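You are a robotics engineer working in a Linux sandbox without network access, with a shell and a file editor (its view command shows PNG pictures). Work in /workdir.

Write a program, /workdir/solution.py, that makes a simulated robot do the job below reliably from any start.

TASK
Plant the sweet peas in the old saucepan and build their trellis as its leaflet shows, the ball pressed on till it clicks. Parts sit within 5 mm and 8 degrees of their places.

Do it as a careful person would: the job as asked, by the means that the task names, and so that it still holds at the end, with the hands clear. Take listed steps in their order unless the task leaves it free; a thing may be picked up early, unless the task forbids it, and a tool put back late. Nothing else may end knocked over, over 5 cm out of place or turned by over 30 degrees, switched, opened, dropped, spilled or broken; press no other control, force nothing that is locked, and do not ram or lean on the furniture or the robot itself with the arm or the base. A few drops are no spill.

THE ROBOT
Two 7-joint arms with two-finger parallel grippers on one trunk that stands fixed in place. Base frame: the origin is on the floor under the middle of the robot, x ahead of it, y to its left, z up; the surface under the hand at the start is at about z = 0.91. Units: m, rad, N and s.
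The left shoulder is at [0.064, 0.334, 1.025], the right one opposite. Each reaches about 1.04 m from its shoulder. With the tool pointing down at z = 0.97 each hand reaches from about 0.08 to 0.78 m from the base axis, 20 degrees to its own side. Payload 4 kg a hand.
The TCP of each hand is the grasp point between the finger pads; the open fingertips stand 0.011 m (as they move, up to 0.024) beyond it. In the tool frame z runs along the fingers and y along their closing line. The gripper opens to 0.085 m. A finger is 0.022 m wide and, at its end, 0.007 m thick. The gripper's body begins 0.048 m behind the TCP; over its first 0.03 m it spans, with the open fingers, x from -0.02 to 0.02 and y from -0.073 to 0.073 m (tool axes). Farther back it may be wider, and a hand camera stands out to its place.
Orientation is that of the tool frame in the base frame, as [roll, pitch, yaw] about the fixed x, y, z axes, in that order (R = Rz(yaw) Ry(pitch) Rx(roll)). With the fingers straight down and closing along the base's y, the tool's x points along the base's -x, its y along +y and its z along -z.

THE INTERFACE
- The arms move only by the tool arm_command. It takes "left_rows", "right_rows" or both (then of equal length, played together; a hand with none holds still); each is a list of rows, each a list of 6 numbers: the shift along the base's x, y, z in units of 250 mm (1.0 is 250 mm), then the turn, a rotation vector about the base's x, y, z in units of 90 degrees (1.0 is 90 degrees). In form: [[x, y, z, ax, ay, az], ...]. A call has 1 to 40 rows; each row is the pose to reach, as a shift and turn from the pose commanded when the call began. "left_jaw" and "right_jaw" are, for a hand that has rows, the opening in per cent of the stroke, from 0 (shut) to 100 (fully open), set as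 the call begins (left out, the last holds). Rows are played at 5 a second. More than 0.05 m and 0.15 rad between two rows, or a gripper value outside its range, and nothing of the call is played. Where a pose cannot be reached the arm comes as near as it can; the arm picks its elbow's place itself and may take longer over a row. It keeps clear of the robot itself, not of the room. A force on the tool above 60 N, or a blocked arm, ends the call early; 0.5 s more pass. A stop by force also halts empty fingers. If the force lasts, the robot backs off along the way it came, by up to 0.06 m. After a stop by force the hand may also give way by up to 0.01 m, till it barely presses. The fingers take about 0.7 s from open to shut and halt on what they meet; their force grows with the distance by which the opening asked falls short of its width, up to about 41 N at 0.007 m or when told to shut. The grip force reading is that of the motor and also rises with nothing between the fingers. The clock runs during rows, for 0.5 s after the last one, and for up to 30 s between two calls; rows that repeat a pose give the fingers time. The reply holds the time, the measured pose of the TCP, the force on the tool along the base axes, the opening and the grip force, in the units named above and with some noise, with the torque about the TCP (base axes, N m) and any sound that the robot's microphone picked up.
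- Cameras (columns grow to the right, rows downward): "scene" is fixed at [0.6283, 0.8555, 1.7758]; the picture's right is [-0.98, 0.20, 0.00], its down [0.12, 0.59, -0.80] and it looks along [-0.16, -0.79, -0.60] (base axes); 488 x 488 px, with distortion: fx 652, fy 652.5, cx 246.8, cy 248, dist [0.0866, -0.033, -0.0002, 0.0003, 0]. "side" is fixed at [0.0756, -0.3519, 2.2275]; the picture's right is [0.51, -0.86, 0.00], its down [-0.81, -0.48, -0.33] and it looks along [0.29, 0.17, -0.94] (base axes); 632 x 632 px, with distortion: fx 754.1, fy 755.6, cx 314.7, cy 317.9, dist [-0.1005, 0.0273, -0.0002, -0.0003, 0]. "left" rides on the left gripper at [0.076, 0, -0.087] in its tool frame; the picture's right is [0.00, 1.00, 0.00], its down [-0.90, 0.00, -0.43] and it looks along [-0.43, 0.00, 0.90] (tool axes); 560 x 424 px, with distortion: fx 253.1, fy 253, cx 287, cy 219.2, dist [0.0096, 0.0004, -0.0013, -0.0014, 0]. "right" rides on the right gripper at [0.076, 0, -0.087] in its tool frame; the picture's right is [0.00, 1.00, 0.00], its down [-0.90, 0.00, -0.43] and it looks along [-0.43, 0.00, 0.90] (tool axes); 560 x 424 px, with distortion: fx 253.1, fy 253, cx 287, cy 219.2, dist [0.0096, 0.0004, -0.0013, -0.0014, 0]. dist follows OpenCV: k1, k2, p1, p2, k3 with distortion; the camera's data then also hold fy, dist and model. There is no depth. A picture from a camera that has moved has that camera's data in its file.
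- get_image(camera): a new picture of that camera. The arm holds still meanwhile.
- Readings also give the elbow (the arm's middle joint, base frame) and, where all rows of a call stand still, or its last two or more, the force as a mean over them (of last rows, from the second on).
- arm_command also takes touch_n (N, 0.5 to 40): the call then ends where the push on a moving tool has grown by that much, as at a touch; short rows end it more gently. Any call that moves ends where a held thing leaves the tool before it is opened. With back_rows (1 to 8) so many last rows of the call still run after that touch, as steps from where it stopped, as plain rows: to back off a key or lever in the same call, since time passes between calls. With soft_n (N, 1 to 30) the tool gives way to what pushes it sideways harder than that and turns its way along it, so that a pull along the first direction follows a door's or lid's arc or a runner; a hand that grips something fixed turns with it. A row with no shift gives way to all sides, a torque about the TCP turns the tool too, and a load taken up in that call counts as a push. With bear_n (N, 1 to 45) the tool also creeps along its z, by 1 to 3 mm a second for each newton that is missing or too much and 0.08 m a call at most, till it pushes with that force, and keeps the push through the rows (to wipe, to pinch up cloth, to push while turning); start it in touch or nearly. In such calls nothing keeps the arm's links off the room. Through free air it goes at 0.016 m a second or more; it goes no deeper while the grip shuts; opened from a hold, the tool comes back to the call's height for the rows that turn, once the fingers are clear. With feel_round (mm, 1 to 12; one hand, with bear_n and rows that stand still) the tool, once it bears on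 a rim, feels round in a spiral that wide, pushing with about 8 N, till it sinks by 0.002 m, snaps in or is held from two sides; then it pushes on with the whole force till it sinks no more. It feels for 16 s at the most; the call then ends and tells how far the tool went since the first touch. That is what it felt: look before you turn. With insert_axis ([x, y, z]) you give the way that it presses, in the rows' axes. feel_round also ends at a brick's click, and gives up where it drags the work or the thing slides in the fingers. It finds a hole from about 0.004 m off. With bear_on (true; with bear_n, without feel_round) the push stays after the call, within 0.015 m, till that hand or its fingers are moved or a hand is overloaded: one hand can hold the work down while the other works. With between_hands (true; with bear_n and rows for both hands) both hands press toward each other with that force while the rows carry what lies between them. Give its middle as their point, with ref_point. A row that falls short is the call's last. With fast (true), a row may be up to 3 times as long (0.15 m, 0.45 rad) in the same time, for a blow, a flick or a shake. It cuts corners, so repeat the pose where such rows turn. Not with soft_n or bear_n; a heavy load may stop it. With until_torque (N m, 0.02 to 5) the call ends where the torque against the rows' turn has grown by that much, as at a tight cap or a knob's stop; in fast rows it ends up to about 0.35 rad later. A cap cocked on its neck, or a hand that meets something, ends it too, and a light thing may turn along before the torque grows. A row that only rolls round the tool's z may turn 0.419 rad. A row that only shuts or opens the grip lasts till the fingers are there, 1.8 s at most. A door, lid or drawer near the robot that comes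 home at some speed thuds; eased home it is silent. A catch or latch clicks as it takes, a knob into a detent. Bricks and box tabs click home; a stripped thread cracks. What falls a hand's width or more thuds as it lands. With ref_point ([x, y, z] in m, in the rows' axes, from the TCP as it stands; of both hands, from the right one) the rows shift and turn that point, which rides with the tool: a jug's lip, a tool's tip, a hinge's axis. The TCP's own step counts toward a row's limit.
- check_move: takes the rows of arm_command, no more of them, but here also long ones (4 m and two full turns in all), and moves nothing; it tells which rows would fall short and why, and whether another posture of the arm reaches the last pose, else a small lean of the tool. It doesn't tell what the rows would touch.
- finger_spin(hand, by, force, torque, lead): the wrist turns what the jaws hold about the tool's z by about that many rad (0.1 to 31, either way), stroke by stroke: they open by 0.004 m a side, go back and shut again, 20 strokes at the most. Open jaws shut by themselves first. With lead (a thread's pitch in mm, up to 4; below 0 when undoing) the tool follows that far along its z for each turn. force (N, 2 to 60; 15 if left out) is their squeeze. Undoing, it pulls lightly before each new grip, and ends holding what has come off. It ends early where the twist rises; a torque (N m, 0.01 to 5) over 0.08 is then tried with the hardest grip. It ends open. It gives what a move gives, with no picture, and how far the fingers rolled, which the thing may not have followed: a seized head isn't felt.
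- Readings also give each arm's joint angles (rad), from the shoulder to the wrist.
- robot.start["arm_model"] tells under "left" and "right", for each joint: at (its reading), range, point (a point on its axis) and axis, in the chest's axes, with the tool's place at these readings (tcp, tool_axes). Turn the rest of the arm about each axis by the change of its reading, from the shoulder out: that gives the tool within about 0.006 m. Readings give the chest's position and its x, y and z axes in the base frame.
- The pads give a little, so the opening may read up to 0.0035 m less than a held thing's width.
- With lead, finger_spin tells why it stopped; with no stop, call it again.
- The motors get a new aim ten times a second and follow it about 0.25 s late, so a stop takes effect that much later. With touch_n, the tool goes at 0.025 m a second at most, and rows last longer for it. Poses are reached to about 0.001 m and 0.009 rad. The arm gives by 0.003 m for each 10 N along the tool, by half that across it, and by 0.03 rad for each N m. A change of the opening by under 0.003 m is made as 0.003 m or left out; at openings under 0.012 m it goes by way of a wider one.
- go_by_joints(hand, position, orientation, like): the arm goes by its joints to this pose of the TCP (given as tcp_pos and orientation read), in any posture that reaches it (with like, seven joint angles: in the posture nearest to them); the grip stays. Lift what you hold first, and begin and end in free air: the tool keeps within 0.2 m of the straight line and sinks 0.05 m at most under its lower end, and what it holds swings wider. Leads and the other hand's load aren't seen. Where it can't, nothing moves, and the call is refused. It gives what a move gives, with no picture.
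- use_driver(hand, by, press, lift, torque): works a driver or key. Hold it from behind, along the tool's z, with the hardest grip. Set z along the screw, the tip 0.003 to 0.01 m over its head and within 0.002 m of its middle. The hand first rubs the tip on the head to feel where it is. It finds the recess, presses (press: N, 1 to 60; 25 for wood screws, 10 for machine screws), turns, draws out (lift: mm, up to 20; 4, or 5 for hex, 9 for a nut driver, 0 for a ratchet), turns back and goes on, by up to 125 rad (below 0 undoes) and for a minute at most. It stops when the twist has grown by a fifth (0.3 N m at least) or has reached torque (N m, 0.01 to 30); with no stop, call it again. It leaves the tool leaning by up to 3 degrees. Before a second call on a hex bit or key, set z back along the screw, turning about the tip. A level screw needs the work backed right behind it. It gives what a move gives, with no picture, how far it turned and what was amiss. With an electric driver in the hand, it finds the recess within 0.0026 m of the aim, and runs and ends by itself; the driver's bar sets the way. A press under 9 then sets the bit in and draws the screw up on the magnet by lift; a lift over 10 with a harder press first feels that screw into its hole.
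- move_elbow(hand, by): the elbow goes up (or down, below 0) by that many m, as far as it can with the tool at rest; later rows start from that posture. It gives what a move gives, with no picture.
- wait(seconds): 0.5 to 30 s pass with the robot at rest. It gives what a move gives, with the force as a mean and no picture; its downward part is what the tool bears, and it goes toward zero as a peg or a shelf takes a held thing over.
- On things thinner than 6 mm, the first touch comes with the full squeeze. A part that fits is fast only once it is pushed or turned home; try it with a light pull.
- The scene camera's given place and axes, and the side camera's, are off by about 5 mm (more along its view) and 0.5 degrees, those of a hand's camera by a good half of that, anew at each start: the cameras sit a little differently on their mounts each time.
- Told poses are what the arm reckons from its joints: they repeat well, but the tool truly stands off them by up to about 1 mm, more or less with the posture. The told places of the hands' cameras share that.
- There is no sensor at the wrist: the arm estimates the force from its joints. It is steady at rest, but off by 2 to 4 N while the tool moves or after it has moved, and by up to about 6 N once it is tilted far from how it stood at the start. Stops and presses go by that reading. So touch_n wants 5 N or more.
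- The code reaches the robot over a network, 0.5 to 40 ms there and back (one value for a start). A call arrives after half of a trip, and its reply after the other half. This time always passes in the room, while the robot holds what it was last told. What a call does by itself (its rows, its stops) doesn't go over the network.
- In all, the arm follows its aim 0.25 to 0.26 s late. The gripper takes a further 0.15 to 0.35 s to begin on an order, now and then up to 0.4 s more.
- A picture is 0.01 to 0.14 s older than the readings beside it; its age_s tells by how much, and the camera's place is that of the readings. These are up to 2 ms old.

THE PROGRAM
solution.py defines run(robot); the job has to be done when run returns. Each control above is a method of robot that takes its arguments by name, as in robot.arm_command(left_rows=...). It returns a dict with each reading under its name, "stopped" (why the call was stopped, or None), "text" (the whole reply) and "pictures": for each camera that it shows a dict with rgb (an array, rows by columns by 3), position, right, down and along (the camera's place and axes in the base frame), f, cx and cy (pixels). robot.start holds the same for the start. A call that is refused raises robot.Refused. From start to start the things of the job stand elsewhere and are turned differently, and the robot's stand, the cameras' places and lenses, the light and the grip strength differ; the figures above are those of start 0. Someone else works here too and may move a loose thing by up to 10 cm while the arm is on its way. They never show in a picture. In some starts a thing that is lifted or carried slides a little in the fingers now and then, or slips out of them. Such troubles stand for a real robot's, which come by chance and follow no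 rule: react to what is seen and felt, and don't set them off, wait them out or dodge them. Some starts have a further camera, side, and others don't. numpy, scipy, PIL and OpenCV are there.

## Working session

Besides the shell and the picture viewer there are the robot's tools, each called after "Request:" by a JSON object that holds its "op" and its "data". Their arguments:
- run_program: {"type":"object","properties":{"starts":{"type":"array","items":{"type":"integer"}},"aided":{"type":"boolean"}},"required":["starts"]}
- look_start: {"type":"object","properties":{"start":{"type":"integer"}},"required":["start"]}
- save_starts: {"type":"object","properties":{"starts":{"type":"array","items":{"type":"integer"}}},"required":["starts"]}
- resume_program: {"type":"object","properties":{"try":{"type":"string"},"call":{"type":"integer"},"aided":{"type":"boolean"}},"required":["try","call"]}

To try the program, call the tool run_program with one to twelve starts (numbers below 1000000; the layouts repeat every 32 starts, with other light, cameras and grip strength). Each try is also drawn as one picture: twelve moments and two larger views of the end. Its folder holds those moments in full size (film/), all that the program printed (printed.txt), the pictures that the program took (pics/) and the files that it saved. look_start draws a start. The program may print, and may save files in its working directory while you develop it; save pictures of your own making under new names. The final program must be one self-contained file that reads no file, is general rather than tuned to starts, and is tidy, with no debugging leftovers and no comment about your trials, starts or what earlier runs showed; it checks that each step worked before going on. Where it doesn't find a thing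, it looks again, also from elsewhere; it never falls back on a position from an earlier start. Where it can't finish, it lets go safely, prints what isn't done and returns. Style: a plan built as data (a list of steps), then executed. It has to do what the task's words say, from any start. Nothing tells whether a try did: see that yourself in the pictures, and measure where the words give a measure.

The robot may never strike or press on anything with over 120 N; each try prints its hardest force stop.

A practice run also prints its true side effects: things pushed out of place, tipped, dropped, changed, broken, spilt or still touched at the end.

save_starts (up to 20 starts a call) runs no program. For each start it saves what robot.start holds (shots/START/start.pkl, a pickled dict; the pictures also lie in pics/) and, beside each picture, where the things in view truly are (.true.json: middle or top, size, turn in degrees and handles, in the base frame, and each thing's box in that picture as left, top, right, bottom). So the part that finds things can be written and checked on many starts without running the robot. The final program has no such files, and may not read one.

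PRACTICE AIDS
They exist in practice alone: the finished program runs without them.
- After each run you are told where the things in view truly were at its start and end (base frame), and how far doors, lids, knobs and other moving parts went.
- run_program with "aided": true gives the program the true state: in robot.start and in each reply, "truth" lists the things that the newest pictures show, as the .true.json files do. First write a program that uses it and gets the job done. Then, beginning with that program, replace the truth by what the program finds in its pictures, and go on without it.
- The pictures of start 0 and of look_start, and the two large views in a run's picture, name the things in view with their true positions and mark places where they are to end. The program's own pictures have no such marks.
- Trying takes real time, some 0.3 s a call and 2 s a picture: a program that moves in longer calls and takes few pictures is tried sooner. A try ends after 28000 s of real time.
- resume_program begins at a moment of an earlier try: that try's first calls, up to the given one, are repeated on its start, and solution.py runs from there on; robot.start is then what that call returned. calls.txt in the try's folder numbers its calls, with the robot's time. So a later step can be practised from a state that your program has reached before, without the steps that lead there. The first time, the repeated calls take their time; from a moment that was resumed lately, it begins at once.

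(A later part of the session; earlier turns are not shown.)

Request:
{"op": "run_program", "data": {"starts": [0,1,2,3,5,8,9,11,12,13,14,15], "aided": true}}

```text
start 0: the program ran to its end; ended at 338 s after 213 calls; force stops 0; side effects: none; picture: runs/023_start0/film.png
truly, at the start (base frame, m): old red saucepan middle [0.496, -0.034, 0.962], turned -85.0 degrees; white trellis hoop middle [0.315, -0.343, 0.918], turned 177.0 degrees; sweet pea seedling middle [0.304, -0.021, 0.951], turned -93.0 degrees; blue trellis hoop middle [0.561, 0.131, 0.918], turned -73.0 degrees; sweet pea seedling middle [0.334, -0.111, 0.951], turned -55.0 degrees; beaded cane middle [0.477, -0.391, 1.06], turned -77.0 degrees; sweet pea label middle [0.487, -0.44, 0.962], turned -78.0 degrees; sweet pea seedling middle [0.33, -0.203, 0.951], turned -175.0 degrees; beaded cane middle [0.466, -0.342, 1.06], turned -77.0 degrees; beaded cane middle [0.455, -0.293, 1.06], turned -77.0 degrees; green trellis dome middle [0.34, 0.119, 0.948], turned -83.0 degrees; yellow ball finial middle [0.265, -0.224, 0.925], turned -154.0 degrees; cane rack middle [0.471, -0.366, 0.93], turned -78.0 degrees
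truly, at the end (base frame, m): old red saucepan middle [0.46, -0.048, 0.962], turned -54.0 degrees; white trellis hoop middle [0.315, -0.343, 0.918], turned 177.0 degrees; sweet pea seedling middle [0.468, -0.124, 0.991], turned -61.0 degrees; blue trellis hoop middle [0.561, 0.131, 0.918], turned -73.0 degrees; sweet pea seedling middle [0.496, -0.063, 0.991], turned -39.0 degrees; beaded cane middle [0.476, -0.391, 1.06], turned -79.0 degrees; sweet pea label middle [0.468, -0.168, 0.998], turned -53.0 degrees; sweet pea seedling middle [0.537, -0.118, 0.991], turned -130.0 degrees; beaded cane middle [0.466, -0.342, 1.06], turned -77.0 degrees; beaded cane middle [0.455, -0.293, 1.06], turned -77.0 degrees; green trellis dome middle [0.34, 0.119, 0.948], turned -83.0 degrees; yellow ball finial middle [0.265, -0.224, 0.925], turned -154.0 degrees
Step 'stand the label in its slot': the label has slid in the fingers.
The label has slipped out of the fingers.
The label is not where it was; looking for it.
Step 'stand the label in its slot': the fingers did not close on the label.
Step 'stand the label in its slot': no grip fits the label.
Step 'stand the label in its slot': no grip fits the label.
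Step 'stand the label in its slot': no grip fits the label.
Step 'stand the label in its slot': no grip fits the label.
Step 'stand the label in its slot': no grip fits the label.
Step 'stand the label in its slot': no grip fits the label.
Step 'stand the label in its slot': no grip fits the label.
Step 'stand the label in its slot': no grip fits the label.
Step 'stand the label in its slot': no grip fits the label.
Giving up: step 'stand the label in its slot' keeps failing.
Not done: stand the label in its slot; stand cane 1 in its ferrule; stand cane 2 in its ferrule; stand cane 3 in its ferrule; slide on the blue hoop; slide on the white hoop; set the dome on the canes; press on the ball.

start 1: the program ran to its end; ended at 381 s after 317 calls; force stops 0; side effects: none; picture: runs/023_start1/film.png
truly, at the start (base frame, m): old red saucepan middle [0.509, -0.08, 0.962], turned -91.0 degrees; white trellis hoop middle [0.411, -0.407, 0.918], turned 79.0 degrees; sweet pea seedling middle [0.357, -0.07, 0.951], turned -90.0 degrees; blue trellis hoop middle [0.629, 0.061, 0.918], turned -92.0 degrees; sweet pea seedling middle [0.338, -0.134, 0.951], turned -82.0 degrees; beaded cane middle [0.569, -0.445, 1.06], turned -87.0 degrees; sweet pea label middle [0.572, -0.494, 0.962], turned -87.0 degrees; sweet pea seedling middle [0.362, -0.271, 0.951], turned -3.0 degrees; beaded cane middle [0.566, -0.395, 1.06], turned -87.0 degrees; beaded cane middle [0.564, -0.345, 1.06], turned -87.0 degrees; green trellis dome middle [0.472, 0.115, 0.948], turned -86.0 degrees; yellow ball finial middle [0.455, -0.285, 0.925], turned 39.0 degrees; cane rack middle [0.567, -0.42, 0.93], turned -87.0 degrees; trellis leaflet middle [0.816, -0.11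, 1.043], turned -90.0 degrees; small pink saucer middle [0.652, 0.28, 0.919], turned -90.0 degrees
truly, at the end (base frame, m): old red saucepan middle [0.509, -0.08, 0.962], turned -91.0 degrees; white trellis hoop middle [0.411, -0.407, 0.918], turned 79.0 degrees; sweet pea seedling middle [0.527, -0.111, 0.991], turned -109.0 degrees; blue trellis hoop middle [0.629, 0.061, 0.918], turned -92.0 degrees; sweet pea seedling middle [0.529, -0.18, 0.991], turned -95.0 degrees; beaded cane middle [0.569, -0.445, 1.06], turned -87.0 degrees; sweet pea label middle [0.446, -0.183, 1.033], turned -2.0 degrees; sweet pea seedling middle [0.468, -0.145, 0.991], turned 12.0 degrees; beaded cane middle [0.566, -0.395, 1.06], turned -87.0 degrees; beaded cane middle [0.563, -0.345, 1.06], turned -87.0 degrees; green trellis dome middle [0.472, 0.115, 0.948], turned -86.0 degrees; yellow ball finial middle [0.455, -0.285, 0.925], turned 39.0 degrees; cane rack middle [0.567, -0.42, 0.93], turned -87.0 degrees
Step 'stand the label in its slot': the label has slid in the fingers.
Step 'stand the label in its slot': the label does not go into its place.
Step 'stand the label in its slot': the label has slid in the fingers.
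The label has slipped out of the fingers.
Step 'stand the label in its slot': the fingers did not close on the label.
The label is not where it was; looking for it.
Step 'stand the label in its slot': no grip fits the label.
Step 'stand the label in its slot': no grip fits the label.
Step 'stand the label in its slot': no grip fits the label.
Step 'stand the label in its slot': no grip fits the label.
Step 'stand the label in its slot': no grip fits the label.
Step 'stand the label in its slot': no grip fits the label.
Step 'stand the label in its slot': no grip fits the label.
Giving up: step 'stand the label in its slot' keeps failing.
Not done: stand the label in its slot; stand cane 1 in its ferrule; stand cane 2 in its ferrule; stand cane 3 in its ferrule; slide on the blue hoop; slide on the white hoop; set the dome on the canes; press on the ball.

start 2: the program ran to its end; ended at 686 s after 517 calls; force stops 0; side effects: none; picture: runs/023_start2/film.png
truly, at the start (base frame, m): old red saucepan middle [0.468, -0.031, 0.962], turned -92.0 degrees; white trellis hoop middle [0.357, -0.374, 0.918], turned -70.0 degrees; sweet pea seedling middle [0.618, -0.161, 0.951], turned -65.0 degrees; blue trellis hoop middle [0.564, 0.101, 0.918], turned -106.0 degrees; sweet pea seedling middle [0.297, -0.08, 0.951], turned -115.0 degrees; beaded cane middle [0.537, -0.377, 1.06], turned -90.0 degrees; sweet pea label middle [0.537, -0.427, 0.962], turned -90.0 degrees; sweet pea seedling middle [0.3, -0.202, 0.951], turned -102.0 degrees; beaded cane middle [0.538, -0.327, 1.06], turned -90.0 degrees; beaded cane middle [0.538, -0.277, 1.06], turned -90.0 degrees; green trellis dome middle [0.356, 0.114, 0.948], turned -91.0 degrees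; yellow ball finial middle [0.409, -0.24, 0.925], turned 96.0 degrees; cane rack middle [0.537, -0.352, 0.93], turned -90.0 degrees
truly, at the end (base frame, m): old red saucepan middle [0.468, -0.031, 0.962], turned -92.0 degrees; white trellis hoop middle [0.465, -0.094, 1.156], turned 28.0 degrees; sweet pea seedling middle [0.487, -0.062, 0.991], turned -56.0 degrees; blue trellis hoop middle [0.469, -0.096, 1.083], turned -92.0 degrees; sweet pea seedling middle [0.484, -0.129, 0.991], turned -137.0 degrees; beaded cane middle [0.432, -0.15, 1.07], turned -76.0 degrees; sweet pea label middle [0.401, -0.129, 0.997], turned -91.0 degrees; sweet pea seedling middle [0.427, -0.096, 0.991], turned -91.0 degrees; beaded cane middle [0.436, -0.04, 1.07], turned -62.0 degrees; beaded cane middle [0.53, -0.098, 1.07], turned -61.0 degrees; green trellis dome middle [0.482, -0.096, 1.237], turned -92.0 degrees; yellow ball finial middle [0.466, -0.095, 1.283], turned -159.0 degrees
Step 'stand the label in its slot': the label has slid in the fingers.
Step 'stand the label in its slot': the label has slid in the fingers.
Step 'stand the label in its slot': the label has slid in the fingers.
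Step 'stand the label in its slot': the label has slid in the fingers.
Step 'stand the label in its slot': the label has slid in the fingers.
All steps are done.

start 3: the program ran to its end; ended at 573 s after 417 calls; force stops 0; side effects: none; picture: runs/023_start3/film.png
truly, at the start (base frame, m): old red saucepan middle [0.502, -0.125, 0.962], turned -90.0 degrees; white trellis hoop middle [0.422, -0.47, 0.918], turned -4.0 degrees; sweet pea seedling middle [0.351, -0.118, 0.951], turned -86.0 degrees; blue trellis hoop middle [0.61, -0.015, 0.918], turned -85.0 degrees; sweet pea seedling middle [0.327, -0.217, 0.951], turned -157.0 degrees; beaded cane middle [0.592, -0.47, 1.06], turned -69.0 degrees; sweet pea label middle [0.61, -0.516, 0.962], turned -69.0 degrees; sweet pea seedling middle [0.36, -0.3, 0.951], turned -1.0 degrees; beaded cane middle [0.575, -0.423, 1.06], turned -69.0 degrees; beaded cane middle [0.557, -0.376, 1.06], turned -69.0 degrees; green trellis dome middle [0.447, 0.062, 0.948], turned -81.0 degrees; yellow ball finial middle [0.471, -0.323, 0.925], turned -20.0 degrees; cane rack middle [0.583, -0.446, 0.93], turned -69.0 degrees; trellis leaflet middle [0.816, -0.16, 1.043], turned -90.0 degrees; small pink saucer middle [0.652, 0.23, 0.919], turned -90.0 degrees
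truly, at the end (base frame, m): old red saucepan middle [0.502, -0.125, 0.962], turned -90.0 degrees; white trellis hoop middle [0.501, -0.192, 1.156], turned 150.0 degrees; sweet pea seedling middle [0.524, -0.157, 0.991], turned -92.0 degrees; blue trellis hoop middle [0.506, -0.191, 1.083], turned -89.0 degrees; sweet pea seedling middle [0.523, -0.225, 0.991], turned -171.0 degrees; beaded cane middle [0.47, -0.246, 1.07], turned -45.0 degrees; sweet pea label middle [0.438, -0.226, 0.997], turned -91.0 degrees; sweet pea seedling middle [0.463, -0.191, 0.991], turned 15.0 degrees; beaded cane middle [0.47, -0.135, 1.07], turned -29.0 degrees; beaded cane middle [0.566, -0.19, 1.07], turned -46.0 degrees; green trellis dome middle [0.518, -0.19, 1.237], turned -90.0 degrees; yellow ball finial middle [0.502, -0.19, 1.283], turned -103.0 degrees
All steps are done.

start 5: the program ran to its end; ended at 395 s after 366 calls; force stops 0; side effects: none; picture: runs/023_start5/film.png
truly, at the start (base frame, m): old red saucepan middle [0.452, -0.025, 0.962], turned -90.0 degrees; white trellis hoop middle [0.312, -0.413, 0.918], turned 140.0 degrees; sweet pea seedling middle [0.317, -0.019, 0.951], turned -56.0 degrees; blue trellis hoop middle [0.545, 0.13, 0.918], turned -92.0 degrees; sweet pea seedling middle [0.433, -0.223, 0.951], turned -115.0 degrees; beaded cane middle [0.544, -0.367, 1.06], turned -97.0 degrees; sweet pea label middle [0.538, -0.417, 0.962], turned -97.0 degrees; sweet pea seedling middle [0.279, -0.164, 0.951], turned 176.0 degrees; beaded cane middle [0.55, -0.318, 1.06], turned -97.0 degrees; beaded cane middle [0.556, -0.268, 1.06], turned -97.0 degrees; green trellis dome middle [0.338, 0.099, 0.948], turned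 -89.0 degrees; yellow ball finial middle [0.453, -0.29, 0.925], turned -161.0 degrees; cane rack middle [0.547, -0.343, 0.93], turned -97.0 degrees
truly, at the end (base frame, m): old red saucepan middle [0.452, -0.025, 0.962], turned -90.0 degrees; white trellis hoop middle [0.312, -0.413, 0.918], turned 140.0 degrees; sweet pea seedling middle [0.471, -0.125, 0.991], turned -76.0 degrees; blue trellis hoop middle [0.545, 0.13, 0.918], turned -92.0 degrees; sweet pea seedling middle [0.471, -0.054, 0.991], turned -92.0 degrees; beaded cane middle [0.544, -0.367, 1.06], turned -97.0 degrees; sweet pea label middle [0.346, -0.245, 0.912], turned 12.0 degrees; sweet pea seedling middle [0.413, -0.091, 0.991], turned 179.0 degrees; beaded cane middle [0.55, -0.318, 1.06], turned -97.0 degrees; beaded cane middle [0.556, -0.268, 1.06], turned -97.0 degrees; green trellis dome middle [0.338, 0.099, 0.948], turned -89.0 degrees; yellow ball finial middle [0.453, -0.29, 0.925], turned -161.0 degrees; cane rack middle [0.547, -0.343, 0.93], turned -97.0 degrees
Step 'stand the label in its slot': the label has slid in the fingers.
Step 'stand the label in its slot': the label has slid in the fingers.
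Step 'stand the label in its slot': the label has slid in the fingers.
Step 'stand the label in its slot': the label has slid in the fingers.
Step 'stand the label in its slot': the label has slid in the fingers.
Step 'stand the label in its slot': the label does not go into its place.
Step 'stand the label in its slot': the label does not go into its place.
Step 'stand the label in its slot': the label met something as it was put aside.
Step 'stand the label in its slot': no grip fits the label.
Step 'stand the label in its slot': no grip fits the label.
Step 'stand the label in its slot': no grip fits the label.
Giving up: step 'stand the label in its slot' keeps failing.
Not done: stand the label in its slot; stand cane 1 in its ferrule; stand cane 2 in its ferrule; stand cane 3 in its ferrule; slide on the blue hoop; slide on the white hoop; set the dome on the canes; press on the ball.

start 8: the program ran to its end; ended at 549 s after 394 calls; force stops 0; side effects: none; picture: runs/023_start8/film.png
truly, at the start (base frame, m): old red saucepan middle [0.502, -0.025, 0.962], turned -90.0 degrees; white trellis hoop middle [0.407, -0.336, 0.918], turned 80.0 degrees; sweet pea seedling middle [0.357, -0.02, 0.951], turned -90.0 degrees; blue trellis hoop middle [0.568, 0.167, 0.918], turned -67.0 degrees; sweet pea seedling middle [0.345, -0.165, 0.951], turned -44.0 degrees; beaded cane middle [0.596, -0.355, 1.06], turned -86.0 degrees; sweet pea label middle [0.599, -0.405, 0.962], turned -86.0 degrees; sweet pea seedling middle [0.639, -0.152, 0.951], turned 47.0 degrees; beaded cane middle [0.592, -0.305, 1.06], turned -86.0 degrees; beaded cane middle [0.589, -0.255, 1.06], turned -86.0 degrees; green trellis dome middle [0.4, 0.087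, 0.948], turned -89.0 degrees; yellow ball finial middle [0.354, -0.097, 0.925], turned -170.0 degrees; cane rack middle [0.594, -0.33, 0.93], turned -86.0 degrees
truly, at the end (base frame, m): old red saucepan middle [0.502, -0.025, 0.962], turned -90.0 degrees; white trellis hoop middle [0.501, -0.092, 1.156], turned 150.0 degrees; sweet pea seedling middle [0.521, -0.125, 0.991], turned -111.0 degrees; blue trellis hoop middle [0.504, -0.091, 1.083], turned -90.0 degrees; sweet pea seedling middle [0.463, -0.088, 0.991], turned -45.0 degrees; beaded cane middle [0.47, -0.146, 1.07], turned -60.0 degrees; sweet pea label middle [0.438, -0.126, 0.998], turned -90.0 degrees; sweet pea seedling middle [0.523, -0.054, 0.991], turned 61.0 degrees; beaded cane middle [0.47, -0.035, 1.07], turned -45.0 degrees; beaded cane middle [0.566, -0.09, 1.07], turned -59.0 degrees; green trellis dome middle [0.518, -0.091, 1.237], turned -90.0 degrees; yellow ball finial middle [0.502, -0.091, 1.283], turned 138.0 degrees
Step 'set the dome on the canes': the dome has slid in the fingers.
All steps are done.

start 9: the program ran to its end; ended at 575 s after 401 calls; force stops 0; side effects: none; picture: runs/023_start9/film.png
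truly, at the start (base frame, m): old red saucepan middle [0.552, -0.028, 0.962], turned -93.0 degrees; white trellis hoop middle [0.4, -0.377, 0.918], turned 38.0 degrees; sweet pea seedling middle [0.342, -0.021, 0.951], turned -107.0 degrees; blue trellis hoop middle [0.603, 0.167, 0.918], turned -90.0 degrees; sweet pea seedling middle [0.373, -0.2, 0.951], turned 26.0 degrees; beaded cane middle [0.582, -0.371, 1.06], turned -82.0 degrees; sweet pea label middle [0.589, -0.42, 0.962], turned -82.0 degrees; sweet pea seedling middle [0.359, -0.115, 0.951], turned 103.0 degrees; beaded cane middle [0.575, -0.321, 1.06], turned -82.0 degrees; beaded cane middle [0.568, -0.272, 1.06], turned -82.0 degrees; green trellis dome middle [0.401, 0.137, 0.948], turned -86.0 degrees; yellow ball finial middle [0.441, -0.235, 0.925], turned 34.0 degrees; cane rack middle [0.578, -0.346, 0.93], turned -82.0 degrees
truly, at the end (base frame, m): old red saucepan middle [0.552, -0.028, 0.962], turned -93.0 degrees; white trellis hoop middle [0.547, -0.095, 1.156], turned 148.0 degrees; sweet pea seedling middle [0.508, -0.092, 0.991], turned -125.0 degrees; blue trellis hoop middle [0.55, -0.094, 1.083], turned -90.0 degrees; sweet pea seedling middle [0.566, -0.129, 0.991], turned 33.0 degrees; beaded cane middle [0.514, -0.147, 1.07], turned -47.0 degrees; sweet pea label middle [0.482, -0.126, 0.997], turned -93.0 degrees; sweet pea seedling middle [0.571, -0.06, 0.991], turned 102.0 degrees; beaded cane middle [0.519, -0.036, 1.07], turned -47.0 degrees; beaded cane middle [0.612, -0.096, 1.07], turned -47.0 degrees; green trellis dome middle [0.564, -0.093, 1.237], turned -92.0 degrees; yellow ball finial middle [0.548, -0.092, 1.283], turned -165.0 degrees; trellis leaflet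 middle [0.816, -0.06, 1.043], turned -90.0 degrees
Step 'set the dome on the canes': the dome has slid in the fingers.
All steps are done.

start 11: the program ran to its end; ended at 640 s after 443 calls; force stops 0; side effects: none; picture: runs/023_start11/film.png
truly, at the start (base frame, m): old red saucepan middle [0.402, -0.125, 0.962], turned -90.0 degrees; white trellis hoop middle [0.337, -0.485, 0.918], turned -12.0 degrees; sweet pea seedling middle [0.251, -0.115, 0.951], turned -86.0 degrees; blue trellis hoop middle [0.48, 0.048, 0.918], turned -76.0 degrees; sweet pea seedling middle [0.555, -0.248, 0.951], turned 23.0 degrees; beaded cane middle [0.546, -0.431, 1.06], turned -90.0 degrees; sweet pea label middle [0.546, -0.481, 0.962], turned -90.0 degrees; sweet pea seedling middle [0.322, -0.332, 0.951], turned 78.0 degrees; beaded cane middle [0.547, -0.381, 1.06], turned -90.0 degrees; beaded cane middle [0.547, -0.331, 1.06], turned -90.0 degrees; green trellis dome middle [0.296, -0.01, 0.948], turned -92.0 degrees; yellow ball finial middle [0.571, -0.539, 0.925], turned -5.0 degrees; cane rack middle [0.546, -0.406, 0.93], turned -90.0 degrees; trellis leaflet middle [0.716, -0.16, 1.043], turned -90.0 degrees; small pink saucer middle [0.552, 0.23, 0.919], turned -90.0 degrees
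truly, at the end (base frame, m): old red saucepan middle [0.399, -0.125, 0.962], turned -89.0 degrees; white trellis hoop middle [0.399, -0.193, 1.156], turned 151.0 degrees; sweet pea seedling middle [0.359, -0.192, 0.991], turned -84.0 degrees; blue trellis hoop middle [0.404, -0.192, 1.083], turned -89.0 degrees; sweet pea seedling middle [0.421, -0.223, 0.991], turned 35.0 degrees; beaded cane middle [0.369, -0.247, 1.07], turned -59.0 degrees; sweet pea label middle [0.337, -0.228, 0.998], turned -87.0 degrees; sweet pea seedling middle [0.419, -0.155, 0.991], turned 93.0 degrees; beaded cane middle [0.367, -0.136, 1.07], turned -30.0 degrees; beaded cane middle [0.464, -0.189, 1.07], turned -60.0 degrees; green trellis dome middle [0.392, -0.205, 1.237], turned 151.0 degrees; yellow ball finial middle [0.4, -0.191, 1.283], turned -138.0 degrees
All steps are done.

start 12: the program ran to its end; ended at 777 s after 624 calls; force stops 0; side effects: none; picture: runs/023_start12/film.png
truly, at the start (base frame, m): old red saucepan middle [0.452, -0.025, 0.962], turned -90.0 degrees; white trellis hoop middle [0.367, -0.377, 0.918], turned -83.0 degrees; sweet pea seedling middle [0.312, -0.04, 0.951], turned -112.0 degrees; blue trellis hoop middle [0.521, 0.14, 0.918], turned -69.0 degrees; sweet pea seedling middle [0.419, -0.221, 0.951], turned -100.0 degrees; beaded cane middle [0.536, -0.337, 1.06], turned -110.0 degrees; sweet pea label middle [0.519, -0.384, 0.962], turned -110.0 degrees; sweet pea seedling middle [0.283, -0.134, 0.951], turned 1.0 degrees; beaded cane middle [0.553, -0.291, 1.06], turned -110.0 degrees; beaded cane middle [0.57, -0.244, 1.06], turned -110.0 degrees; green trellis dome middle [0.34, 0.129, 0.948],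 turned -84.0 degrees; yellow ball finial middle [0.273, -0.224, 0.925], turned -155.0 degrees; cane rack middle [0.545, -0.314, 0.93], turned -110.0 degrees; small pink saucer middle [0.602, 0.33, 0.919], turned -90.0 degrees; trellis leaflet middle [0.764, -0.041, 1.043], turned -90.0 degrees
truly, at the end (base frame, m): old red saucepan middle [0.452, -0.025, 0.962], turned -90.0 degrees; white trellis hoop middle [0.451, -0.088, 1.156], turned 30.0 degrees; sweet pea seedling middle [0.471, -0.123, 0.991], turned -135.0 degrees; blue trellis hoop middle [0.457, -0.09, 1.083], turned -91.0 degrees; sweet pea seedling middle [0.471, -0.055, 0.991], turned -78.0 degrees; beaded cane middle [0.42, -0.145, 1.07], turned -91.0 degrees; sweet pea label middle [0.388, -0.127, 0.997], turned -90.0 degrees; sweet pea seedling middle [0.412, -0.088, 0.991], turned 2.0 degrees; beaded cane middle [0.42, -0.035, 1.07], turned -75.0 degrees; beaded cane middle [0.516, -0.09, 1.07], turned -92.0 degrees; green trellis dome middle [0.469, -0.09, 1.237], turned -90.0 degrees; yellow ball finial middle [0.453, -0.09, 1.283], turned -141.0 degrees
Step 'stand the label in its slot': the label has slid in the fingers.
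Step 'slide on the white hoop': the white hoop has slid in the fingers.
Step 'slide on the white hoop': the white hoop has slid in the fingers.
Step 'slide on the white hoop': the white hoop has slid in the fingers.
Step 'slide on the white hoop': the white hoop does not go into its place.
Step 'slide on the white hoop': the white hoop does not go into its place.
All steps are done.

start 13: the program ran to its end; ended at 395 s after 315 calls; force stops 0; side effects: none; picture: runs/023_start13/film.png
truly, at the start (base frame, m): old red saucepan middle [0.452, -0.025, 0.962], turned -90.0 degrees; white trellis hoop middle [0.337, -0.381, 0.918], turned 130.0 degrees; sweet pea seedling middle [0.318, -0.013, 0.951], turned -100.0 degrees; blue trellis hoop middle [0.571, 0.116, 0.918], turned -92.0 degrees; sweet pea seedling middle [0.589, -0.173, 0.951], turned 146.0 degrees; beaded cane middle [0.539, -0.362, 1.06], turned -100.0 degrees; sweet pea label middle [0.53, -0.411, 0.962], turned -100.0 degrees; sweet pea seedling middle [0.336, -0.23, 0.951], turned 1.0 degrees; beaded cane middle [0.548, -0.313, 1.06], turned -100.0 degrees; beaded cane middle [0.556, -0.263, 1.06], turned -100.0 degrees; green trellis dome middle [0.392, 0.16, 0.948], turned -100.0 degrees; yellow ball finial middle [0.312, -0.137, 0.925], turned -46.0 degrees; cane rack middle [0.543, -0.337, 0.93], turned -100.0 degrees; small pink saucer middle [0.602, 0.33, 0.919], turned -90.0 degrees
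truly, at the end (base frame, m): old red saucepan middle [0.451, -0.023, 0.962], turned -89.0 degrees; white trellis hoop middle [0.337, -0.381, 0.918], turned 130.0 degrees; sweet pea seedling middle [0.472, -0.055, 0.991], turned -120.0 degrees; blue trellis hoop middle [0.571, 0.116, 0.918], turned -92.0 degrees; sweet pea seedling middle [0.471, -0.123, 0.991], turned 164.0 degrees; beaded cane middle [0.539, -0.362, 1.06], turned -100.0 degrees; sweet pea label middle [0.424, -0.252, 0.912], turned 33.0 degrees; sweet pea seedling middle [0.412, -0.09, 0.991], turned 15.0 degrees; beaded cane middle [0.548, -0.313, 1.06], turned -100.0 degrees; beaded cane middle [0.556, -0.263, 1.06], turned -100.0 degrees; green trellis dome middle [0.392, 0.16, 0.948], turned -100.0 degrees; yellow ball finial middle [0.312, -0.137, 0.925], turned -46.0 degrees; cane rack middle [0.543, -0.337, 0.93], turned -100.0 degrees; small pink saucer middle [0.602, 0.33, 0.919], turned -90.0 degrees; trellis leaflet middle [0.766, -0.06, 1.043], turned -90.0 degrees; bare succulent middle [0.722, 0.27, 0.945], turned -90.0 degrees
Step 'stand the label in its slot': the label has slid in the fingers.
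Step 'stand the label in its slot': the label does not go into its place.
Step 'stand the label in its slot': the label does not go into its place.
Step 'stand the label in its slot': the label met something as it was put aside.
Step 'stand the label in its slot': no grip fits the label.
Step 'stand the label in its slot': no grip fits the label.
Step 'stand the label in its slot': no grip fits the label.
Step 'stand the label in its slot': no grip fits the label.
Step 'stand the label in its slot': no grip fits the label.
Step 'stand the label in its slot': no grip fits the label.
Step 'stand the label in its slot': no grip fits the label.
Giving up: step 'stand the label in its slot' keeps failing.
Not done: stand the label in its slot; stand cane 1 in its ferrule; stand cane 2 in its ferrule; stand cane 3 in its ferrule; slide on the blue hoop; slide on the white hoop; set the dome on the canes; press on the ball.

start 14: the program ran to its end; ended at 466 s after 427 calls; force stops 0; side effects: none; picture: runs/023_start14/film.png
truly, at the start (base frame, m): old red saucepan middle [0.452, -0.025, 0.962], turned -90.0 degrees; white trellis hoop middle [0.312, -0.383, 0.918], turned 114.0 degrees; sweet pea seedling middle [0.629, -0.166, 0.951], turned 164.0 degrees; blue trellis hoop middle [0.557, 0.108, 0.918], turned -106.0 degrees; sweet pea seedling middle [0.322, -0.08, 0.951], turned 98.0 degrees; beaded cane middle [0.477, -0.383, 1.06], turned -93.0 degrees; sweet pea label middle [0.474, -0.433, 0.962], turned -93.0 degrees; sweet pea seedling middle [0.296, -0.222, 0.951], turned 111.0 degrees; beaded cane middle [0.479, -0.333, 1.06], turned -93.0 degrees; beaded cane middle [0.481, -0.283, 1.06], turned -93.0 degrees; green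 trellis dome middle [0.387, 0.154, 0.948], turned -90.0 degrees; yellow ball finial middle [0.363, -0.245, 0.925], turned 38.0 degrees; trellis leaflet middle [0.766, -0.06, 1.043], turned -90.0 degrees; cane rack middle [0.478, -0.358, 0.93], turned -93.0 degrees; small pink saucer middle [0.602, 0.33, 0.919], turned -90.0 degrees; bare succulent middle [0.722, 0.27, 0.945], turned -90.0 degrees
truly, at the end (base frame, m): old red saucepan middle [0.452, -0.025, 0.962], turned -90.0 degrees; white trellis hoop middle [0.312, -0.383, 0.918], turned 114.0 degrees; sweet pea seedling middle [0.473, -0.126, 0.991], turned 178.0 degrees; blue trellis hoop middle [0.557, 0.108, 0.918], turned -106.0 degrees; sweet pea seedling middle [0.473, -0.055, 0.991], turned 90.0 degrees; beaded cane middle [0.477, -0.383, 1.06], turned -93.0 degrees; sweet pea label middle [0.339, 0.023, 0.912], turned 150.0 degrees; sweet pea seedling middle [0.414, -0.091, 0.991], turned 119.0 degrees; beaded cane middle [0.479, -0.333, 1.06], turned -93.0 degrees; beaded cane middle [0.481, -0.283, 1.06], turned -93.0 degrees; green trellis dome middle [0.33, 0.201, 0.948], turned -101.0 degrees; yellow ball finial middle [0.363, -0.245, 0.925], turned 38.0 degrees; cane rack middle [0.478, -0.358, 0.93], turned -93.0 degrees
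Step 'stand the label in its slot': the label has slid in the fingers.
Step 'stand the label in its slot': the label has slid in the fingers.
Step 'stand the label in its slot': the label has slid in the fingers.
Step 'stand the label in its slot': the label has slid in the fingers.
Step 'stand the label in its slot': the label has slid in the fingers.
Step 'stand the label in its slot': the label has slid in the fingers.
Step 'stand the label in its slot': the label does not go into its place.
Step 'stand the label in its slot': the label has slid in the fingers.
Step 'stand the label in its slot': the label has slid in the fingers.
Step 'stand the label in its slot': the label cannot be put there as it is held.
Giving up: step 'stand the label in its slot' keeps failing.
Not done: stand the label in its slot; stand cane 1 in its ferrule; stand cane 2 in its ferrule; stand cane 3 in its ferrule; slide on the blue hoop; slide on the white hoop; set the dome on the canes; press on the ball.

start 15: the program ran to its end; ended at 405 s after 340 calls; force stops 0; side effects: none; picture: runs/023_start15/film.png
truly, at the start (base frame, m): old red saucepan middle [0.476, -0.077, 0.962], turned -91.0 degrees; white trellis hoop middle [0.34, -0.435, 0.918], turned -164.0 degrees; sweet pea seedling middle [0.293, -0.07, 0.951], turned -93.0 degrees; blue trellis hoop middle [0.529, 0.117, 0.918], turned -103.0 degrees; sweet pea seedling middle [0.331, -0.273, 0.951], turned -63.0 degrees; beaded cane middle [0.554, -0.423, 1.06], turned -121.0 degrees; sweet pea label middle [0.528, -0.466, 0.962], turned -121.0 degrees; sweet pea seedling middle [0.614, -0.214, 0.951], turned -168.0 degrees; beaded cane middle [0.579, -0.38, 1.06], turned -121.0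 degrees; beaded cane middle [0.605, -0.337, 1.06], turned -121.0 degrees; green trellis dome middle [0.347, 0.06, 0.948], turned -95.0 degrees; yellow ball finial middle [0.265, -0.288, 0.925], turned -99.0 degrees; trellis leaflet middle [0.766, -0.11, 1.043], turned -90.0 degrees; small pink saucer middle [0.602, 0.28, 0.919], turned -90.0 degrees; bare succulent middle [0.722, 0.22, 0.945], turned -90.0 degrees
truly, at the end (base frame, m): old red saucepan middle [0.476, -0.077, 0.962], turned -91.0 degrees; white trellis hoop middle [0.34, -0.435, 0.918], turned -164.0 degrees; sweet pea seedling middle [0.435, -0.141, 0.991], turned -124.0 degrees; blue trellis hoop middle [0.529, 0.117, 0.918], turned -103.0 degrees; sweet pea seedling middle [0.495, -0.178, 0.991], turned -45.0 degrees; beaded cane middle [0.554, -0.423, 1.06], turned -121.0 degrees; sweet pea label middle [0.465, -0.331, 0.912], turned 147.0 degrees; sweet pea seedling middle [0.495, -0.108, 0.991], turned -151.0 degrees; beaded cane middle [0.579, -0.38, 1.06], turned -121.0 degrees; beaded cane middle [0.605, -0.337, 1.06], turned -121.0 degrees; green trellis dome middle [0.347, 0.06, 0.948], turned -95.0 degrees; yellow ball finial middle [0.265, -0.288, 0.925], turned -99.0 degrees; cane rack middle [0.567, -0.401, 0.93], turned -121.0 degrees; small pink saucer middle [0.602, 0.28, 0.919], turned -90.0 degrees
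Step 'stand the label in its slot': the label has slid in the fingers.
Step 'stand the label in its slot': the label has slid in the fingers.
Step 'stand the label in its slot': the label does not go into its place.
Step 'stand the label in its slot': the label does not go into its place.
Step 'stand the label in its slot': the label met something as it was put aside.
Step 'stand the label in its slot': no grip fits the label.
Step 'stand the label in its slot': no grip fits the label.
Step 'stand the label in its slot': no grip fits the label.
Step 'stand the label in its slot': no grip fits the label.
Step 'stand the label in its slot': no grip fits the label.
Step 'stand the label in its slot': no grip fits the label.
Giving up: step 'stand the label in its slot' keeps failing.
Not done: stand the label in its slot; stand cane 1 in its ferrule; stand cane 2 in its ferrule; stand cane 3 in its ferrule; slide on the blue hoop; slide on the white hoop; set the dome on the canes; press on the ball.
```

```bash
cd /workdir; for s in 13 0; do echo "== $s"; awk '/choose label/ && !n {n=NR} {a[NR]=$0} END {for(i=n+3;i<=n+30;i++) print a[i]}' runs/023_start$s/log.txt | grep -v "go_\|jaw=100" | cut -c1-170; done
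```

```text
== 13
  fit 136_confirm_28: ? [-0.1 1.0 0.2|0.1 0.1 0.3] 523/637
  #138 t199 r arm touch=8 p[ 0.5152 -0.4074  1.0126] F[ 0.7 -0.3 -1. ] w0.0299 g0  
  #139 t200 r arm jaw=0 p[ 0.5151 -0.4074  1.0128] F[ 0.6 -0.3 -0.5] w0.0164 g31  
  fit 148_measure_29: LABEL [0.4 -0.2 -0.4|-0.0 0.0 0.3] 76/133,98/146; SMALL_MARKS [-0.2 0.6 -0.1|-0.0 0.0 -0.0] 35/39,69/73
  grip #148 moved 1.4 mytilt 0 label: err[-0.2 0.3 0.2] true z[1.046, 1.141] tilt 0 yaw -90.0 (mine -88.9)
  fit 151_measure_30: LABEL [0.2 -0.2 -0.3|-0.0 -0.0 0.2] 86/97,91/107; SMALL_MARKS [-0.3 -0.3 0.1|0.0 0.0 -0.1] 30/41,19/20
  grip #151 moved 0.6 mytilt 0 label: err[-1.0 0.0 1.2] true z[0.994, 1.09] tilt 0 yaw -90.0 (mine -88.8)
  #153 t220 r arm touch=6 p[ 0.3722 -0.1237  1.076 ] F[ 0.1  0.2 -0.1] w0.0164 g31  
  #154 t222 r arm touch=6 p[ 0.3716 -0.1235  1.0479] F[ 0.9 -0.9  4.4] w0.0164 g31  
  fit 156_measure_31: LABEL [-0.0 -0.2 0.0|-0.2 0.1 0.7] 24/26,16/22; SMALL_MARKS [-0.3 -0.3 -0.1|0.0 0.0 -0.1] 23/41,0/0
  grip #156 moved 10.2 mytilt 1 label: err[-0.9 -0.0 -9.4] true z[0.95, 1.045] tilt 0 yaw -91.0 (mine -87.8)
  fit 160_measure_32: LABEL [0.1 -0.4 -0.2|-0.0 -0.1 0.9] 89/110,105/123; SMALL_MARKS [0.4 0.3 0.0|0.0 0.0 0.2] 36/41,25/32
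  grip #160 moved 1.4 mytilt 0 label: err[-0.2 0.4 -9.9] true z[1.004, 1.099] tilt 0 yaw -94.0 (mine -88.1)
  fit 163_measure_33: LABEL [0.2 -0.2 -0.6|-0.0 0.0 -0.2] 88/105,113/139; SMALL_MARKS [0.2 0.3 0.1|0.0 0.0 0.1] 37/41,31/41
  grip #163 moved 10.8 mytilt 1 label: err[-0.4 0.5 0.3] true z[1.006, 1.101] tilt 1 yaw -95.0 (mine -89.8)
Step 'stand the label in its slot': the label has slid in the fingers.
  fit 169_measure_34: LABEL [0.3 -0.2 -0.3|-0.1 0.1 0.9] 66/134,85/143; SMALL_MARKS [0.2 0.1 -0.1|0.0 0.0 0.0] 37/41,74/76
  grip #169 moved 1.0 mytilt 1 label: err[-0.4 0.0 0.2] true z[1.045, 1.14] tilt 0 yaw -95.0 (mine -87.6)
  fit 172_measure_35: LABEL [0.2 -0.3 -0.6|-0.0 -0.0 1.1] 81/94,88/112; SMALL_MARKS [-0.2 0.1 0.1|0.0 0.0 0.0] 29/40,22/29
  grip #172 moved 1.2 mytilt 1 label: err[-0.1 0.5 0.7] true z[0.995, 1.09] tilt 1 yaw -97.0 (mine -86.5)
  #174 t238 r arm touch=6 p[ 0.3727 -0.1215  1.0811] F[ 0.3 -1.8  0.3] w0.0164 g31 stopped in row 10 (right hand): TOUCH 
  #175 t240 r arm touch=6 p[ 0.373  -0.1216  1.0811] F[ 0.5 -1.3  0.3] w0.0164 g31 stopped in row 4 (right hand): TOUCH 
  fit 177_measure_36: LABEL [-0.1 -0.2 -0.2|-0.1 0.3 2.0] 73/80,70/90; SMALL_MARKS [-0.5 -0.5 0.1|0.0 0.0 -0.5] 24/41,11/16
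  grip #177 moved 1.3 mytilt 1 label: err[-0.2 0.6 1.5] true z[0.983, 1.078] tilt 0 yaw -100.0 (mine -85.2)
  fit 181_measure_37: LABEL [0.2 -0.2 -0.7|-0.0 0.0 0.0] 42/91,85/114; SMALL_MARKS [0.0 0.1 -0.0|0.0 0.0 0.1] 30/41,19/33
  grip #181 moved 2.3 mytilt 1 label: err[1.6 -0.2 0.1] true z[0.994, 1.089] tilt 1 yaw -105.0 (mine -89.9)
== 0
  #138 t211 r arm touch=8 p[ 0.4707 -0.4364  1.0126] F[ 0.6 -0.2 -1.6] w0.0301 g0  
  #139 t212 r arm jaw=0 p[ 0.4705 -0.4364  1.0126] F[ 0.5  0.  -0.5] w0.0163 g41  
  fit 149_measure_28: LABEL [0.4 -0.1 -0.2|0.0 0.3 0.4] 34/105,115/150; SMALL_MARKS [-0.0 -0.0 -0.3|0.0 0.0 -0.2] 56/64,84/88
  grip #149 moved 1.7 mytilt 1 label: err[-0.1 -0.1 0.4] true z[1.045, 1.14] tilt 1 yaw -84.0 (mine -83.7)
  fit 152_measure_29: LABEL [0.0 -0.1 -0.0|-0.1 -0.0 0.4] 26/44,94/113; SMALL_MARKS [-0.7 -0.3 -0.2|-0.0 -0.0 0.1] 59/64,0/10
  grip #152 moved 1.5 mytilt 1 label: err[-0.9 0.6 0.4] true z[0.994, 1.089] tilt 1 yaw -86.0 (mine -84.7)
  #154 t237 r arm touch=6 p[ 0.4248 -0.1344  1.0764] F[-0.1 -0.3 -1.9] w0.0163 g40  
  #155 t239 r arm touch=6 p[ 0.425  -0.1344  1.0475] F[-1.3 -0.4  3.2] w0.0163 g41  
  fit 157_measure_30: LABEL [1.3 -0.4 -0.1|0.0 -0.2 0.0] 0/2,19/26; SMALL_MARKS [-0.3 0.1 -0.1|-0.0 -0.0 0.1] 62/64,0/0
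  grip #157 moved 23.1 mytilt 1 label: err[3.1 -1.7 -22.4] true z[0.95, 1.045] tilt 0 yaw -86.0 (mine -85.2)
  fit 161_measure_31: LABEL [0.2 -0.3 -0.4|-0.0 -0.1 0.3] 33/69,117/145; SMALL_MARKS [0.8 0.2 0.1|0.0 0.0 -0.1] 58/64,47/64
  grip #161 moved 4.3 mytilt 1 label: err[-0.7 -0.4 -22.6] true z[1.017, 1.112] tilt 1 yaw -85.0 (mine -84.4)
  fit 164_measure_32: LABEL [0.5 -0.2 -0.7|0.2 0.4 0.1] 42/81,123/150; SMALL_MARKS [0.0 0.0 0.0|0.0 0.0 -0.0] 57/64,53/59
  grip #164 moved 21.9 mytilt 1 label: err[-0.3 -0.0 -0.5] true z[1.018, 1.113] tilt 1 yaw -86.0 (mine -85.6)
Step 'stand the label in its slot': the label has slid in the fingers.
  fit 169_measure_33: LABEL [0.4 -0.2 -0.6|0.1 0.1 0.1] 33/104,116/153; SMALL_MARKS [0.2 -0.0 -0.0|0.0 0.0 0.0] 58/64,88/94
  grip #169 moved 1.5 mytilt 1 label: err[-0.6 0.0 0.4] true z[1.045, 1.14] tilt 0 yaw -86.0 (mine -85.1)
  fit 172_measure_34: LABEL [0.1 -0.1 0.0|-0.1 -0.1 0.2] 26/45,93/113; SMALL_MARKS [-0.6 -0.1 0.0|0.0 -0.0 0.1] 58/64,4/16
  grip #172 moved 1.1 mytilt 1 label: err[-0.9 0.0 0.3] true z[0.994, 1.089] tilt 1 yaw -87.0 (mine -85.2)
  #174 t255 r arm touch=6 p[ 0.4247 -0.1342  1.0758] F[-0.2 -1.4 -2.4] w0.0163 g41  
  #175 t257 r arm touch=6 p[ 0.4249 -0.1334  1.0474] F[ 1.  -0.9  0.1] w0.0163 g41 stopped in row 8 (right hand): TOUCH 
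  #176 t258 r arm touch=6 p[ 0.4252 -0.1342  1.0476] F[1.1 0.7 2.5] w0.0157 g41  
  fit 178_measure_35: LABEL [-0.1 -0.1 0.0|-0.0 -0.0 0.0] 1/2,15/28; SMALL_MARKS [-0.4 0.0 -0.1|-0.0 -0.0 0.0] 55/64,0/0
  grip #178 moved 22.2 mytilt 0 label: err[-0.4 -1.2 -21.9] true z[0.95, 1.045] tilt 0 yaw -77.0 (mine -85.4)
```

```bash
cd /workdir; for s in 8 9; do echo "== $s"; awk '/choose dome/ && !n {n=NR} {a[NR]=$0} END {for(i=n+3;i<=n+26;i++) print a[i]}' runs/023_start$s/log.txt | grep -v "go_\|jaw=100" | cut -c1-150 | sed 's/; CANE.*//' | head -16; done; echo == 12; awk '/choose white/ && !n {n=NR} {a[NR]=$0} END {for(i=n+3;i<=n+60;i++) print a[i]}' runs/023_start12/log.txt | grep -v "go_\|jaw=100" | cut -c1-150 | sed 's/; CANE.*//' | head -42
```

```text
== 8
  #327 t464 r arm touch=8 p[0.3602 0.0465 0.9704] F[ 0.7 -0.9 -0.1] w0.0208 g0  
  #328 t465 r arm jaw=0 p[0.3602 0.0465 0.9706] F[ 0.8 -0.8 -0.1] w0.0067 g27  
  fit 330_glance_75: DOME [-0.6 -0.1 -0.1|0.5 0.0 0.2] 251/323
  fit 332_glance_76: DOME [0.3 1.4 0.4|1.7 0.5 -0.2] 232/321
  fit 334_glance_77: DOME [0.4 0.3 -0.0|0.7 -0.2 -0.2] 245/296
  fit 340_measure_78: DOME [-0.4 -0.1 0.4|-0.0 0.1 -0.0] 372/385,258/343
  grip #340 moved 9.6 mytilt 3 dome: err[-0.6 -0.6 2.1] true z[1.247, 1.331] tilt 3 yaw -91.0 (mine -90.6)
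Step 'set the dome on the canes': the dome has slid in the fingers.
  fit 342_glance_79: DOME [-0.1 -0.1 0.6|0.1 -0.3 0.3] 250/339
  fit 347_measure_80: DOME [-0.0 0.0 0.2|0.0 0.0 0.0] 369/381,258/333
  grip #347 moved 0.5 mytilt 0 dome: err[0.1 0.4 1.1] true z[1.249, 1.326] tilt 0 yaw -90.0 (mine -90.1)
  fit 350_measure_81: DOME [-0.1 0.1 0.0|0.0 0.0 0.0] 338/354,252/333
  grip #350 moved 0.5 mytilt 0 dome: err[-0.2 0.3 1.0] true z[1.224, 1.301] tilt 0 yaw -90.0 (mine -90.1)
  #352 t493 r arm touch=6 p[ 0.4807 -0.1282  1.2672] F[-0.3  0.5 -0.3] w0.0067 g28  
  #353 t494 r arm touch=6 p[ 0.4805 -0.1267  1.2574] F[ 1.1 -0.6  4.2] w0.0067 g28  
  fit 355_measure_82: DOME [-0.2 -0.2 0.2|-0.0 0.1 -0.0] 318/329,249/335
== 9
  fit 339_confirm_74: DOME [-0.1 -0.5 -0.0|0.1 0.0 0.1] 350/369
  #341 t498 r arm touch=8 p[0.3645 0.0938 0.9705] F[-2.5 -4.7 -0.8] w0.0206 g0  
  #342 t499 r arm jaw=0 p[0.3645 0.0938 0.9705] F[-2.5 -4.6 -0.4] w0.0066 g42  
  fit 344_glance_75: DOME [0.5 -0.5 0.5|0.1 -0.2 -0.1] 292/323
  fit 346_glance_76: DOME [0.3 -0.5 0.1|0.4 -0.1 -0.1] 203/227
  fit 352_measure_77: DOME [0.1 -0.1 0.4|-0.0 -0.0 0.0] 365/389,299/331
  grip #352 moved 8.1 mytilt 5 dome: err[-1.3 0.6 3.6] true z[1.244, 1.333] tilt 5 yaw -92.0 (mine -92.8)
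Step 'set the dome on the canes': the dome has slid in the fingers.
  fit 354_glance_78: DOME [0.1 0.5 -0.3|0.8 -0.0 -0.3] 288/325
  fit 359_measure_79: DOME [-0.1 0.2 0.4|0.1 0.0 0.0] 376/388,266/332
  grip #359 moved 0.7 mytilt 0 dome: err[-0.3 2.1 0.3] true z[1.251, 1.328] tilt 0 yaw -93.0 (mine -92.5)
  fit 362_measure_80: DOME [-0.0 -0.0 0.3|0.0 0.0 0.0] 356/368,280/326
  grip #362 moved 0.5 mytilt 0 dome: err[-1.2 2.3 -0.3] true z[1.225, 1.302] tilt 0 yaw -93.0 (mine -93.0)
  #364 t526 r arm touch=6 p[ 0.5234 -0.1308  1.2657] F[-3.  -3.8  0. ] w0.0066 g40  
  #365 t528 r arm touch=6 p[ 0.5235 -0.1309  1.2562] F[-2.9 -2.6  3.6] w0.0066 g41  
  fit 367_measure_81: DOME [0.1 0.0 -0.0|0.0 -0.0 -0.0] 307/334,291/328
== 12
  fit 321_confirm_74: WHITE_HOOP [-0.4 1.3 -0.0|-0.1 -0.0 0.5] 488/520
  #323 t427 r arm touch=8 p[ 0.4091 -0.3308  0.9393] F[ 0.1 -1.1  1.2] w0.0212 g0  
  #324 t429 r arm jaw=0 p[ 0.4092 -0.3307  0.9406] F[ 0.6 -1.4  1.3] w0.0068 g28  
  fit 333_measure_75: WHITE_HOOP [-0.8 -0.0 2.7|1.0 1.4 0.5] 7/358,285/493
  grip #333 moved 15.9 mytilt 5 white hoop: err[4.6 -3.6 1.8] true z[1.236, 1.27] tilt 5 yaw 19.0 (mine 31.4)
Step 'slide on the white hoop': the white hoop has slid in the fingers.
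  fit 339_measure_76: WHITE_HOOP [-0.2 0.2 0.1|0.1 0.1 0.6] 16/373,193/504
  grip #339 moved 3.7 mytilt 1 white hoop: err[3.9 -3.0 0.9] true z[1.251, 1.27] tilt 1 yaw 18.0 (mine 30.8)
  fit 342_measure_77: WHITE_HOOP [0.2 0.0 0.1|0.0 -0.0 0.2] 19/350,242/496
  grip #342 moved 1.2 mytilt 0 white hoop: err[3.2 -3.8 0.1] true z[1.226, 1.242] tilt 0 yaw 17.0 (mine 30.7)
  fit 345_measure_78: WHITE_HOOP [-0.1 -0.0 0.1|0.0 0.0 0.0] 24/355,239/491
  grip #345 moved 0.9 mytilt 0 white hoop: err[3.6 -3.5 0.3] true z[1.225, 1.241] tilt 0 yaw 17.0 (mine 29.9)
  #347 t461 r arm touch=6 p[ 0.398  -0.0526  1.2409] F[ 0.6 -1.7  3.8] w0.0068 g28  
  #348 t463 r arm touch=6 p[ 0.398  -0.0523  1.2384] F[ 1.7 -0.4  0.8] w0.0072 g28 stopped in row 4 (right hand): TOUCH 
  #349 t464 r arm touch=6 p[ 0.3981 -0.0528  1.2385] F[2.5 0.2 1.3] w0.0072 g27 stopped in row 3 (right hand): TOUCH 
  fit 351_measure_79: WHITE_HOOP [0.0 0.4 0.2|2.1 -1.3 1.0] 16/340,117/512
  grip #351 moved 0.0 mytilt 0 white hoop: err[3.3 -4.6 3.7] true z[1.204, 1.237] tilt 6 yaw 18.0 (mine 30.6)
  fit 355_measure_80: WHITE_HOOP [0.4 0.2 1.7|1.3 -0.9 0.2] 17/364,123/521
  grip #355 moved 0.0 mytilt 0 white hoop: err[3.6 -4.8 3.0] true z[1.223, 1.255] tilt 6 yaw 18.0 (mine 30.1)
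  #357 t471 r arm touch=6 p[ 0.399  -0.0516  1.2403] F[ 2.2 -2.6 -0.5] w0.0072 g28  
  #358 t472 r arm touch=6 p[ 0.399  -0.0513  1.2388] F[ 1.3 -2.  -0.4] w0.0072 g27 stopped in row 3 (right hand): TOUCH 
  #359 t473 r arm touch=6 p[ 0.399  -0.0506  1.2387] F[ 2.6 -1.3  0.6] w0.0072 g28 stopped in row 3 (right hand): TOUCH 
  fit 361_measure_81: WHITE_HOOP [-0.0 0.7 0.3|1.9 -3.0 0.7] 34/337,115/517
  grip #361 moved 0.0 mytilt 0 white hoop: err[2.8 -4.9 3.0] true z[1.205, 1.236] tilt 6 yaw 18.0 (mine 30.1)
  fit 365_measure_82: WHITE_HOOP [0.3 0.2 1.5|0.8 -0.8 -0.0] 17/359,119/525
  grip #365 moved 0.0 mytilt 0 white hoop: err[3.1 -4.9 2.4] true z[1.223, 1.252] tilt 5 yaw 18.0 (mine 30.0)
  #367 t481 r arm touch=6 p[ 0.4006 -0.0513  1.2392] F[ 0.7 -1.8 -0.8] w0.0072 g28  
  #368 t482 r arm touch=6 p[ 0.4002 -0.0513  1.2388] F[ 1.  -1.1  0.6] w0.0068 g28 stopped in row 3 (right hand): TOUCH 
  #369 t483 r arm touch=6 p[ 0.4011 -0.051   1.2389] F[ 1.1 -2.3  1.6] w0.0072 g28 stopped in row 3 (right hand): TOUCH 
  fit 371_measure_83: WHITE_HOOP [0.2 0.0 1.3|-0.4 -1.3 -0.1] 50/337,147/531
  grip #371 moved 8.1 mytilt 2 white hoop: err[2.6 -3.4 8.4] true z[1.205, 1.236] tilt 6 yaw 18.0 (mine 29.2)
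  fit 375_measure_84: WHITE_HOOP [-0.3 -0.2 -0.3|-0.1 -0.2 0.1] 24/348,247/531
  grip #375 moved 8.1 mytilt 4 white hoop: err[3.5 -3.3 1.6] true z[1.218, 1.244] tilt 4 yaw 18.0 (mine 31.6)
Step 'slide on the white hoop': the white hoop has slid in the fingers.
  fit 381_measure_85: WHITE_HOOP [-0.2 0.0 -0.0|0.0 0.0 -0.0] 15/368,227/533
  grip #381 moved 0.9 mytilt 0 white hoop: err[4.0 -3.8 -0.0] true z[1.251, 1.267] tilt 0 yaw 17.0 (mine 29.9)
  fit 384_measure_86: WHITE_HOOP [-0.2 -0.0 -0.0|0.0 0.0 -0.0] 22/344,279/531
  grip #384 moved 0.3 mytilt 0 white hoop: err[3.6 -3.2 0.7] true z[1.224, 1.241] tilt 0 yaw 17.0 (mine 29.9)
  #386 t498 r arm touch=6 p[ 0.3989 -0.0525  1.241 ] F[ 1.3 -2.   2.3] w0.0068 g28  
  #387 t499 r arm touch=6 p[ 0.3996 -0.0523  1.2403] F[ 0.9 -2.8  1.8] w0.0072 g28 stopped in row 3 (right hand): TOUCH 
  #388 t500 r arm touch=6 p[ 0.3999 -0.0521  1.2402] F[0.2 0.1 1.2] w0.0072 g27 stopped in row 3 (right hand): TOUCH 
  fit 390_measure_87: WHITE_HOOP [0.0 -0.3 -0.1|-0.6 -0.2 0.8] 61/330,177/522
```

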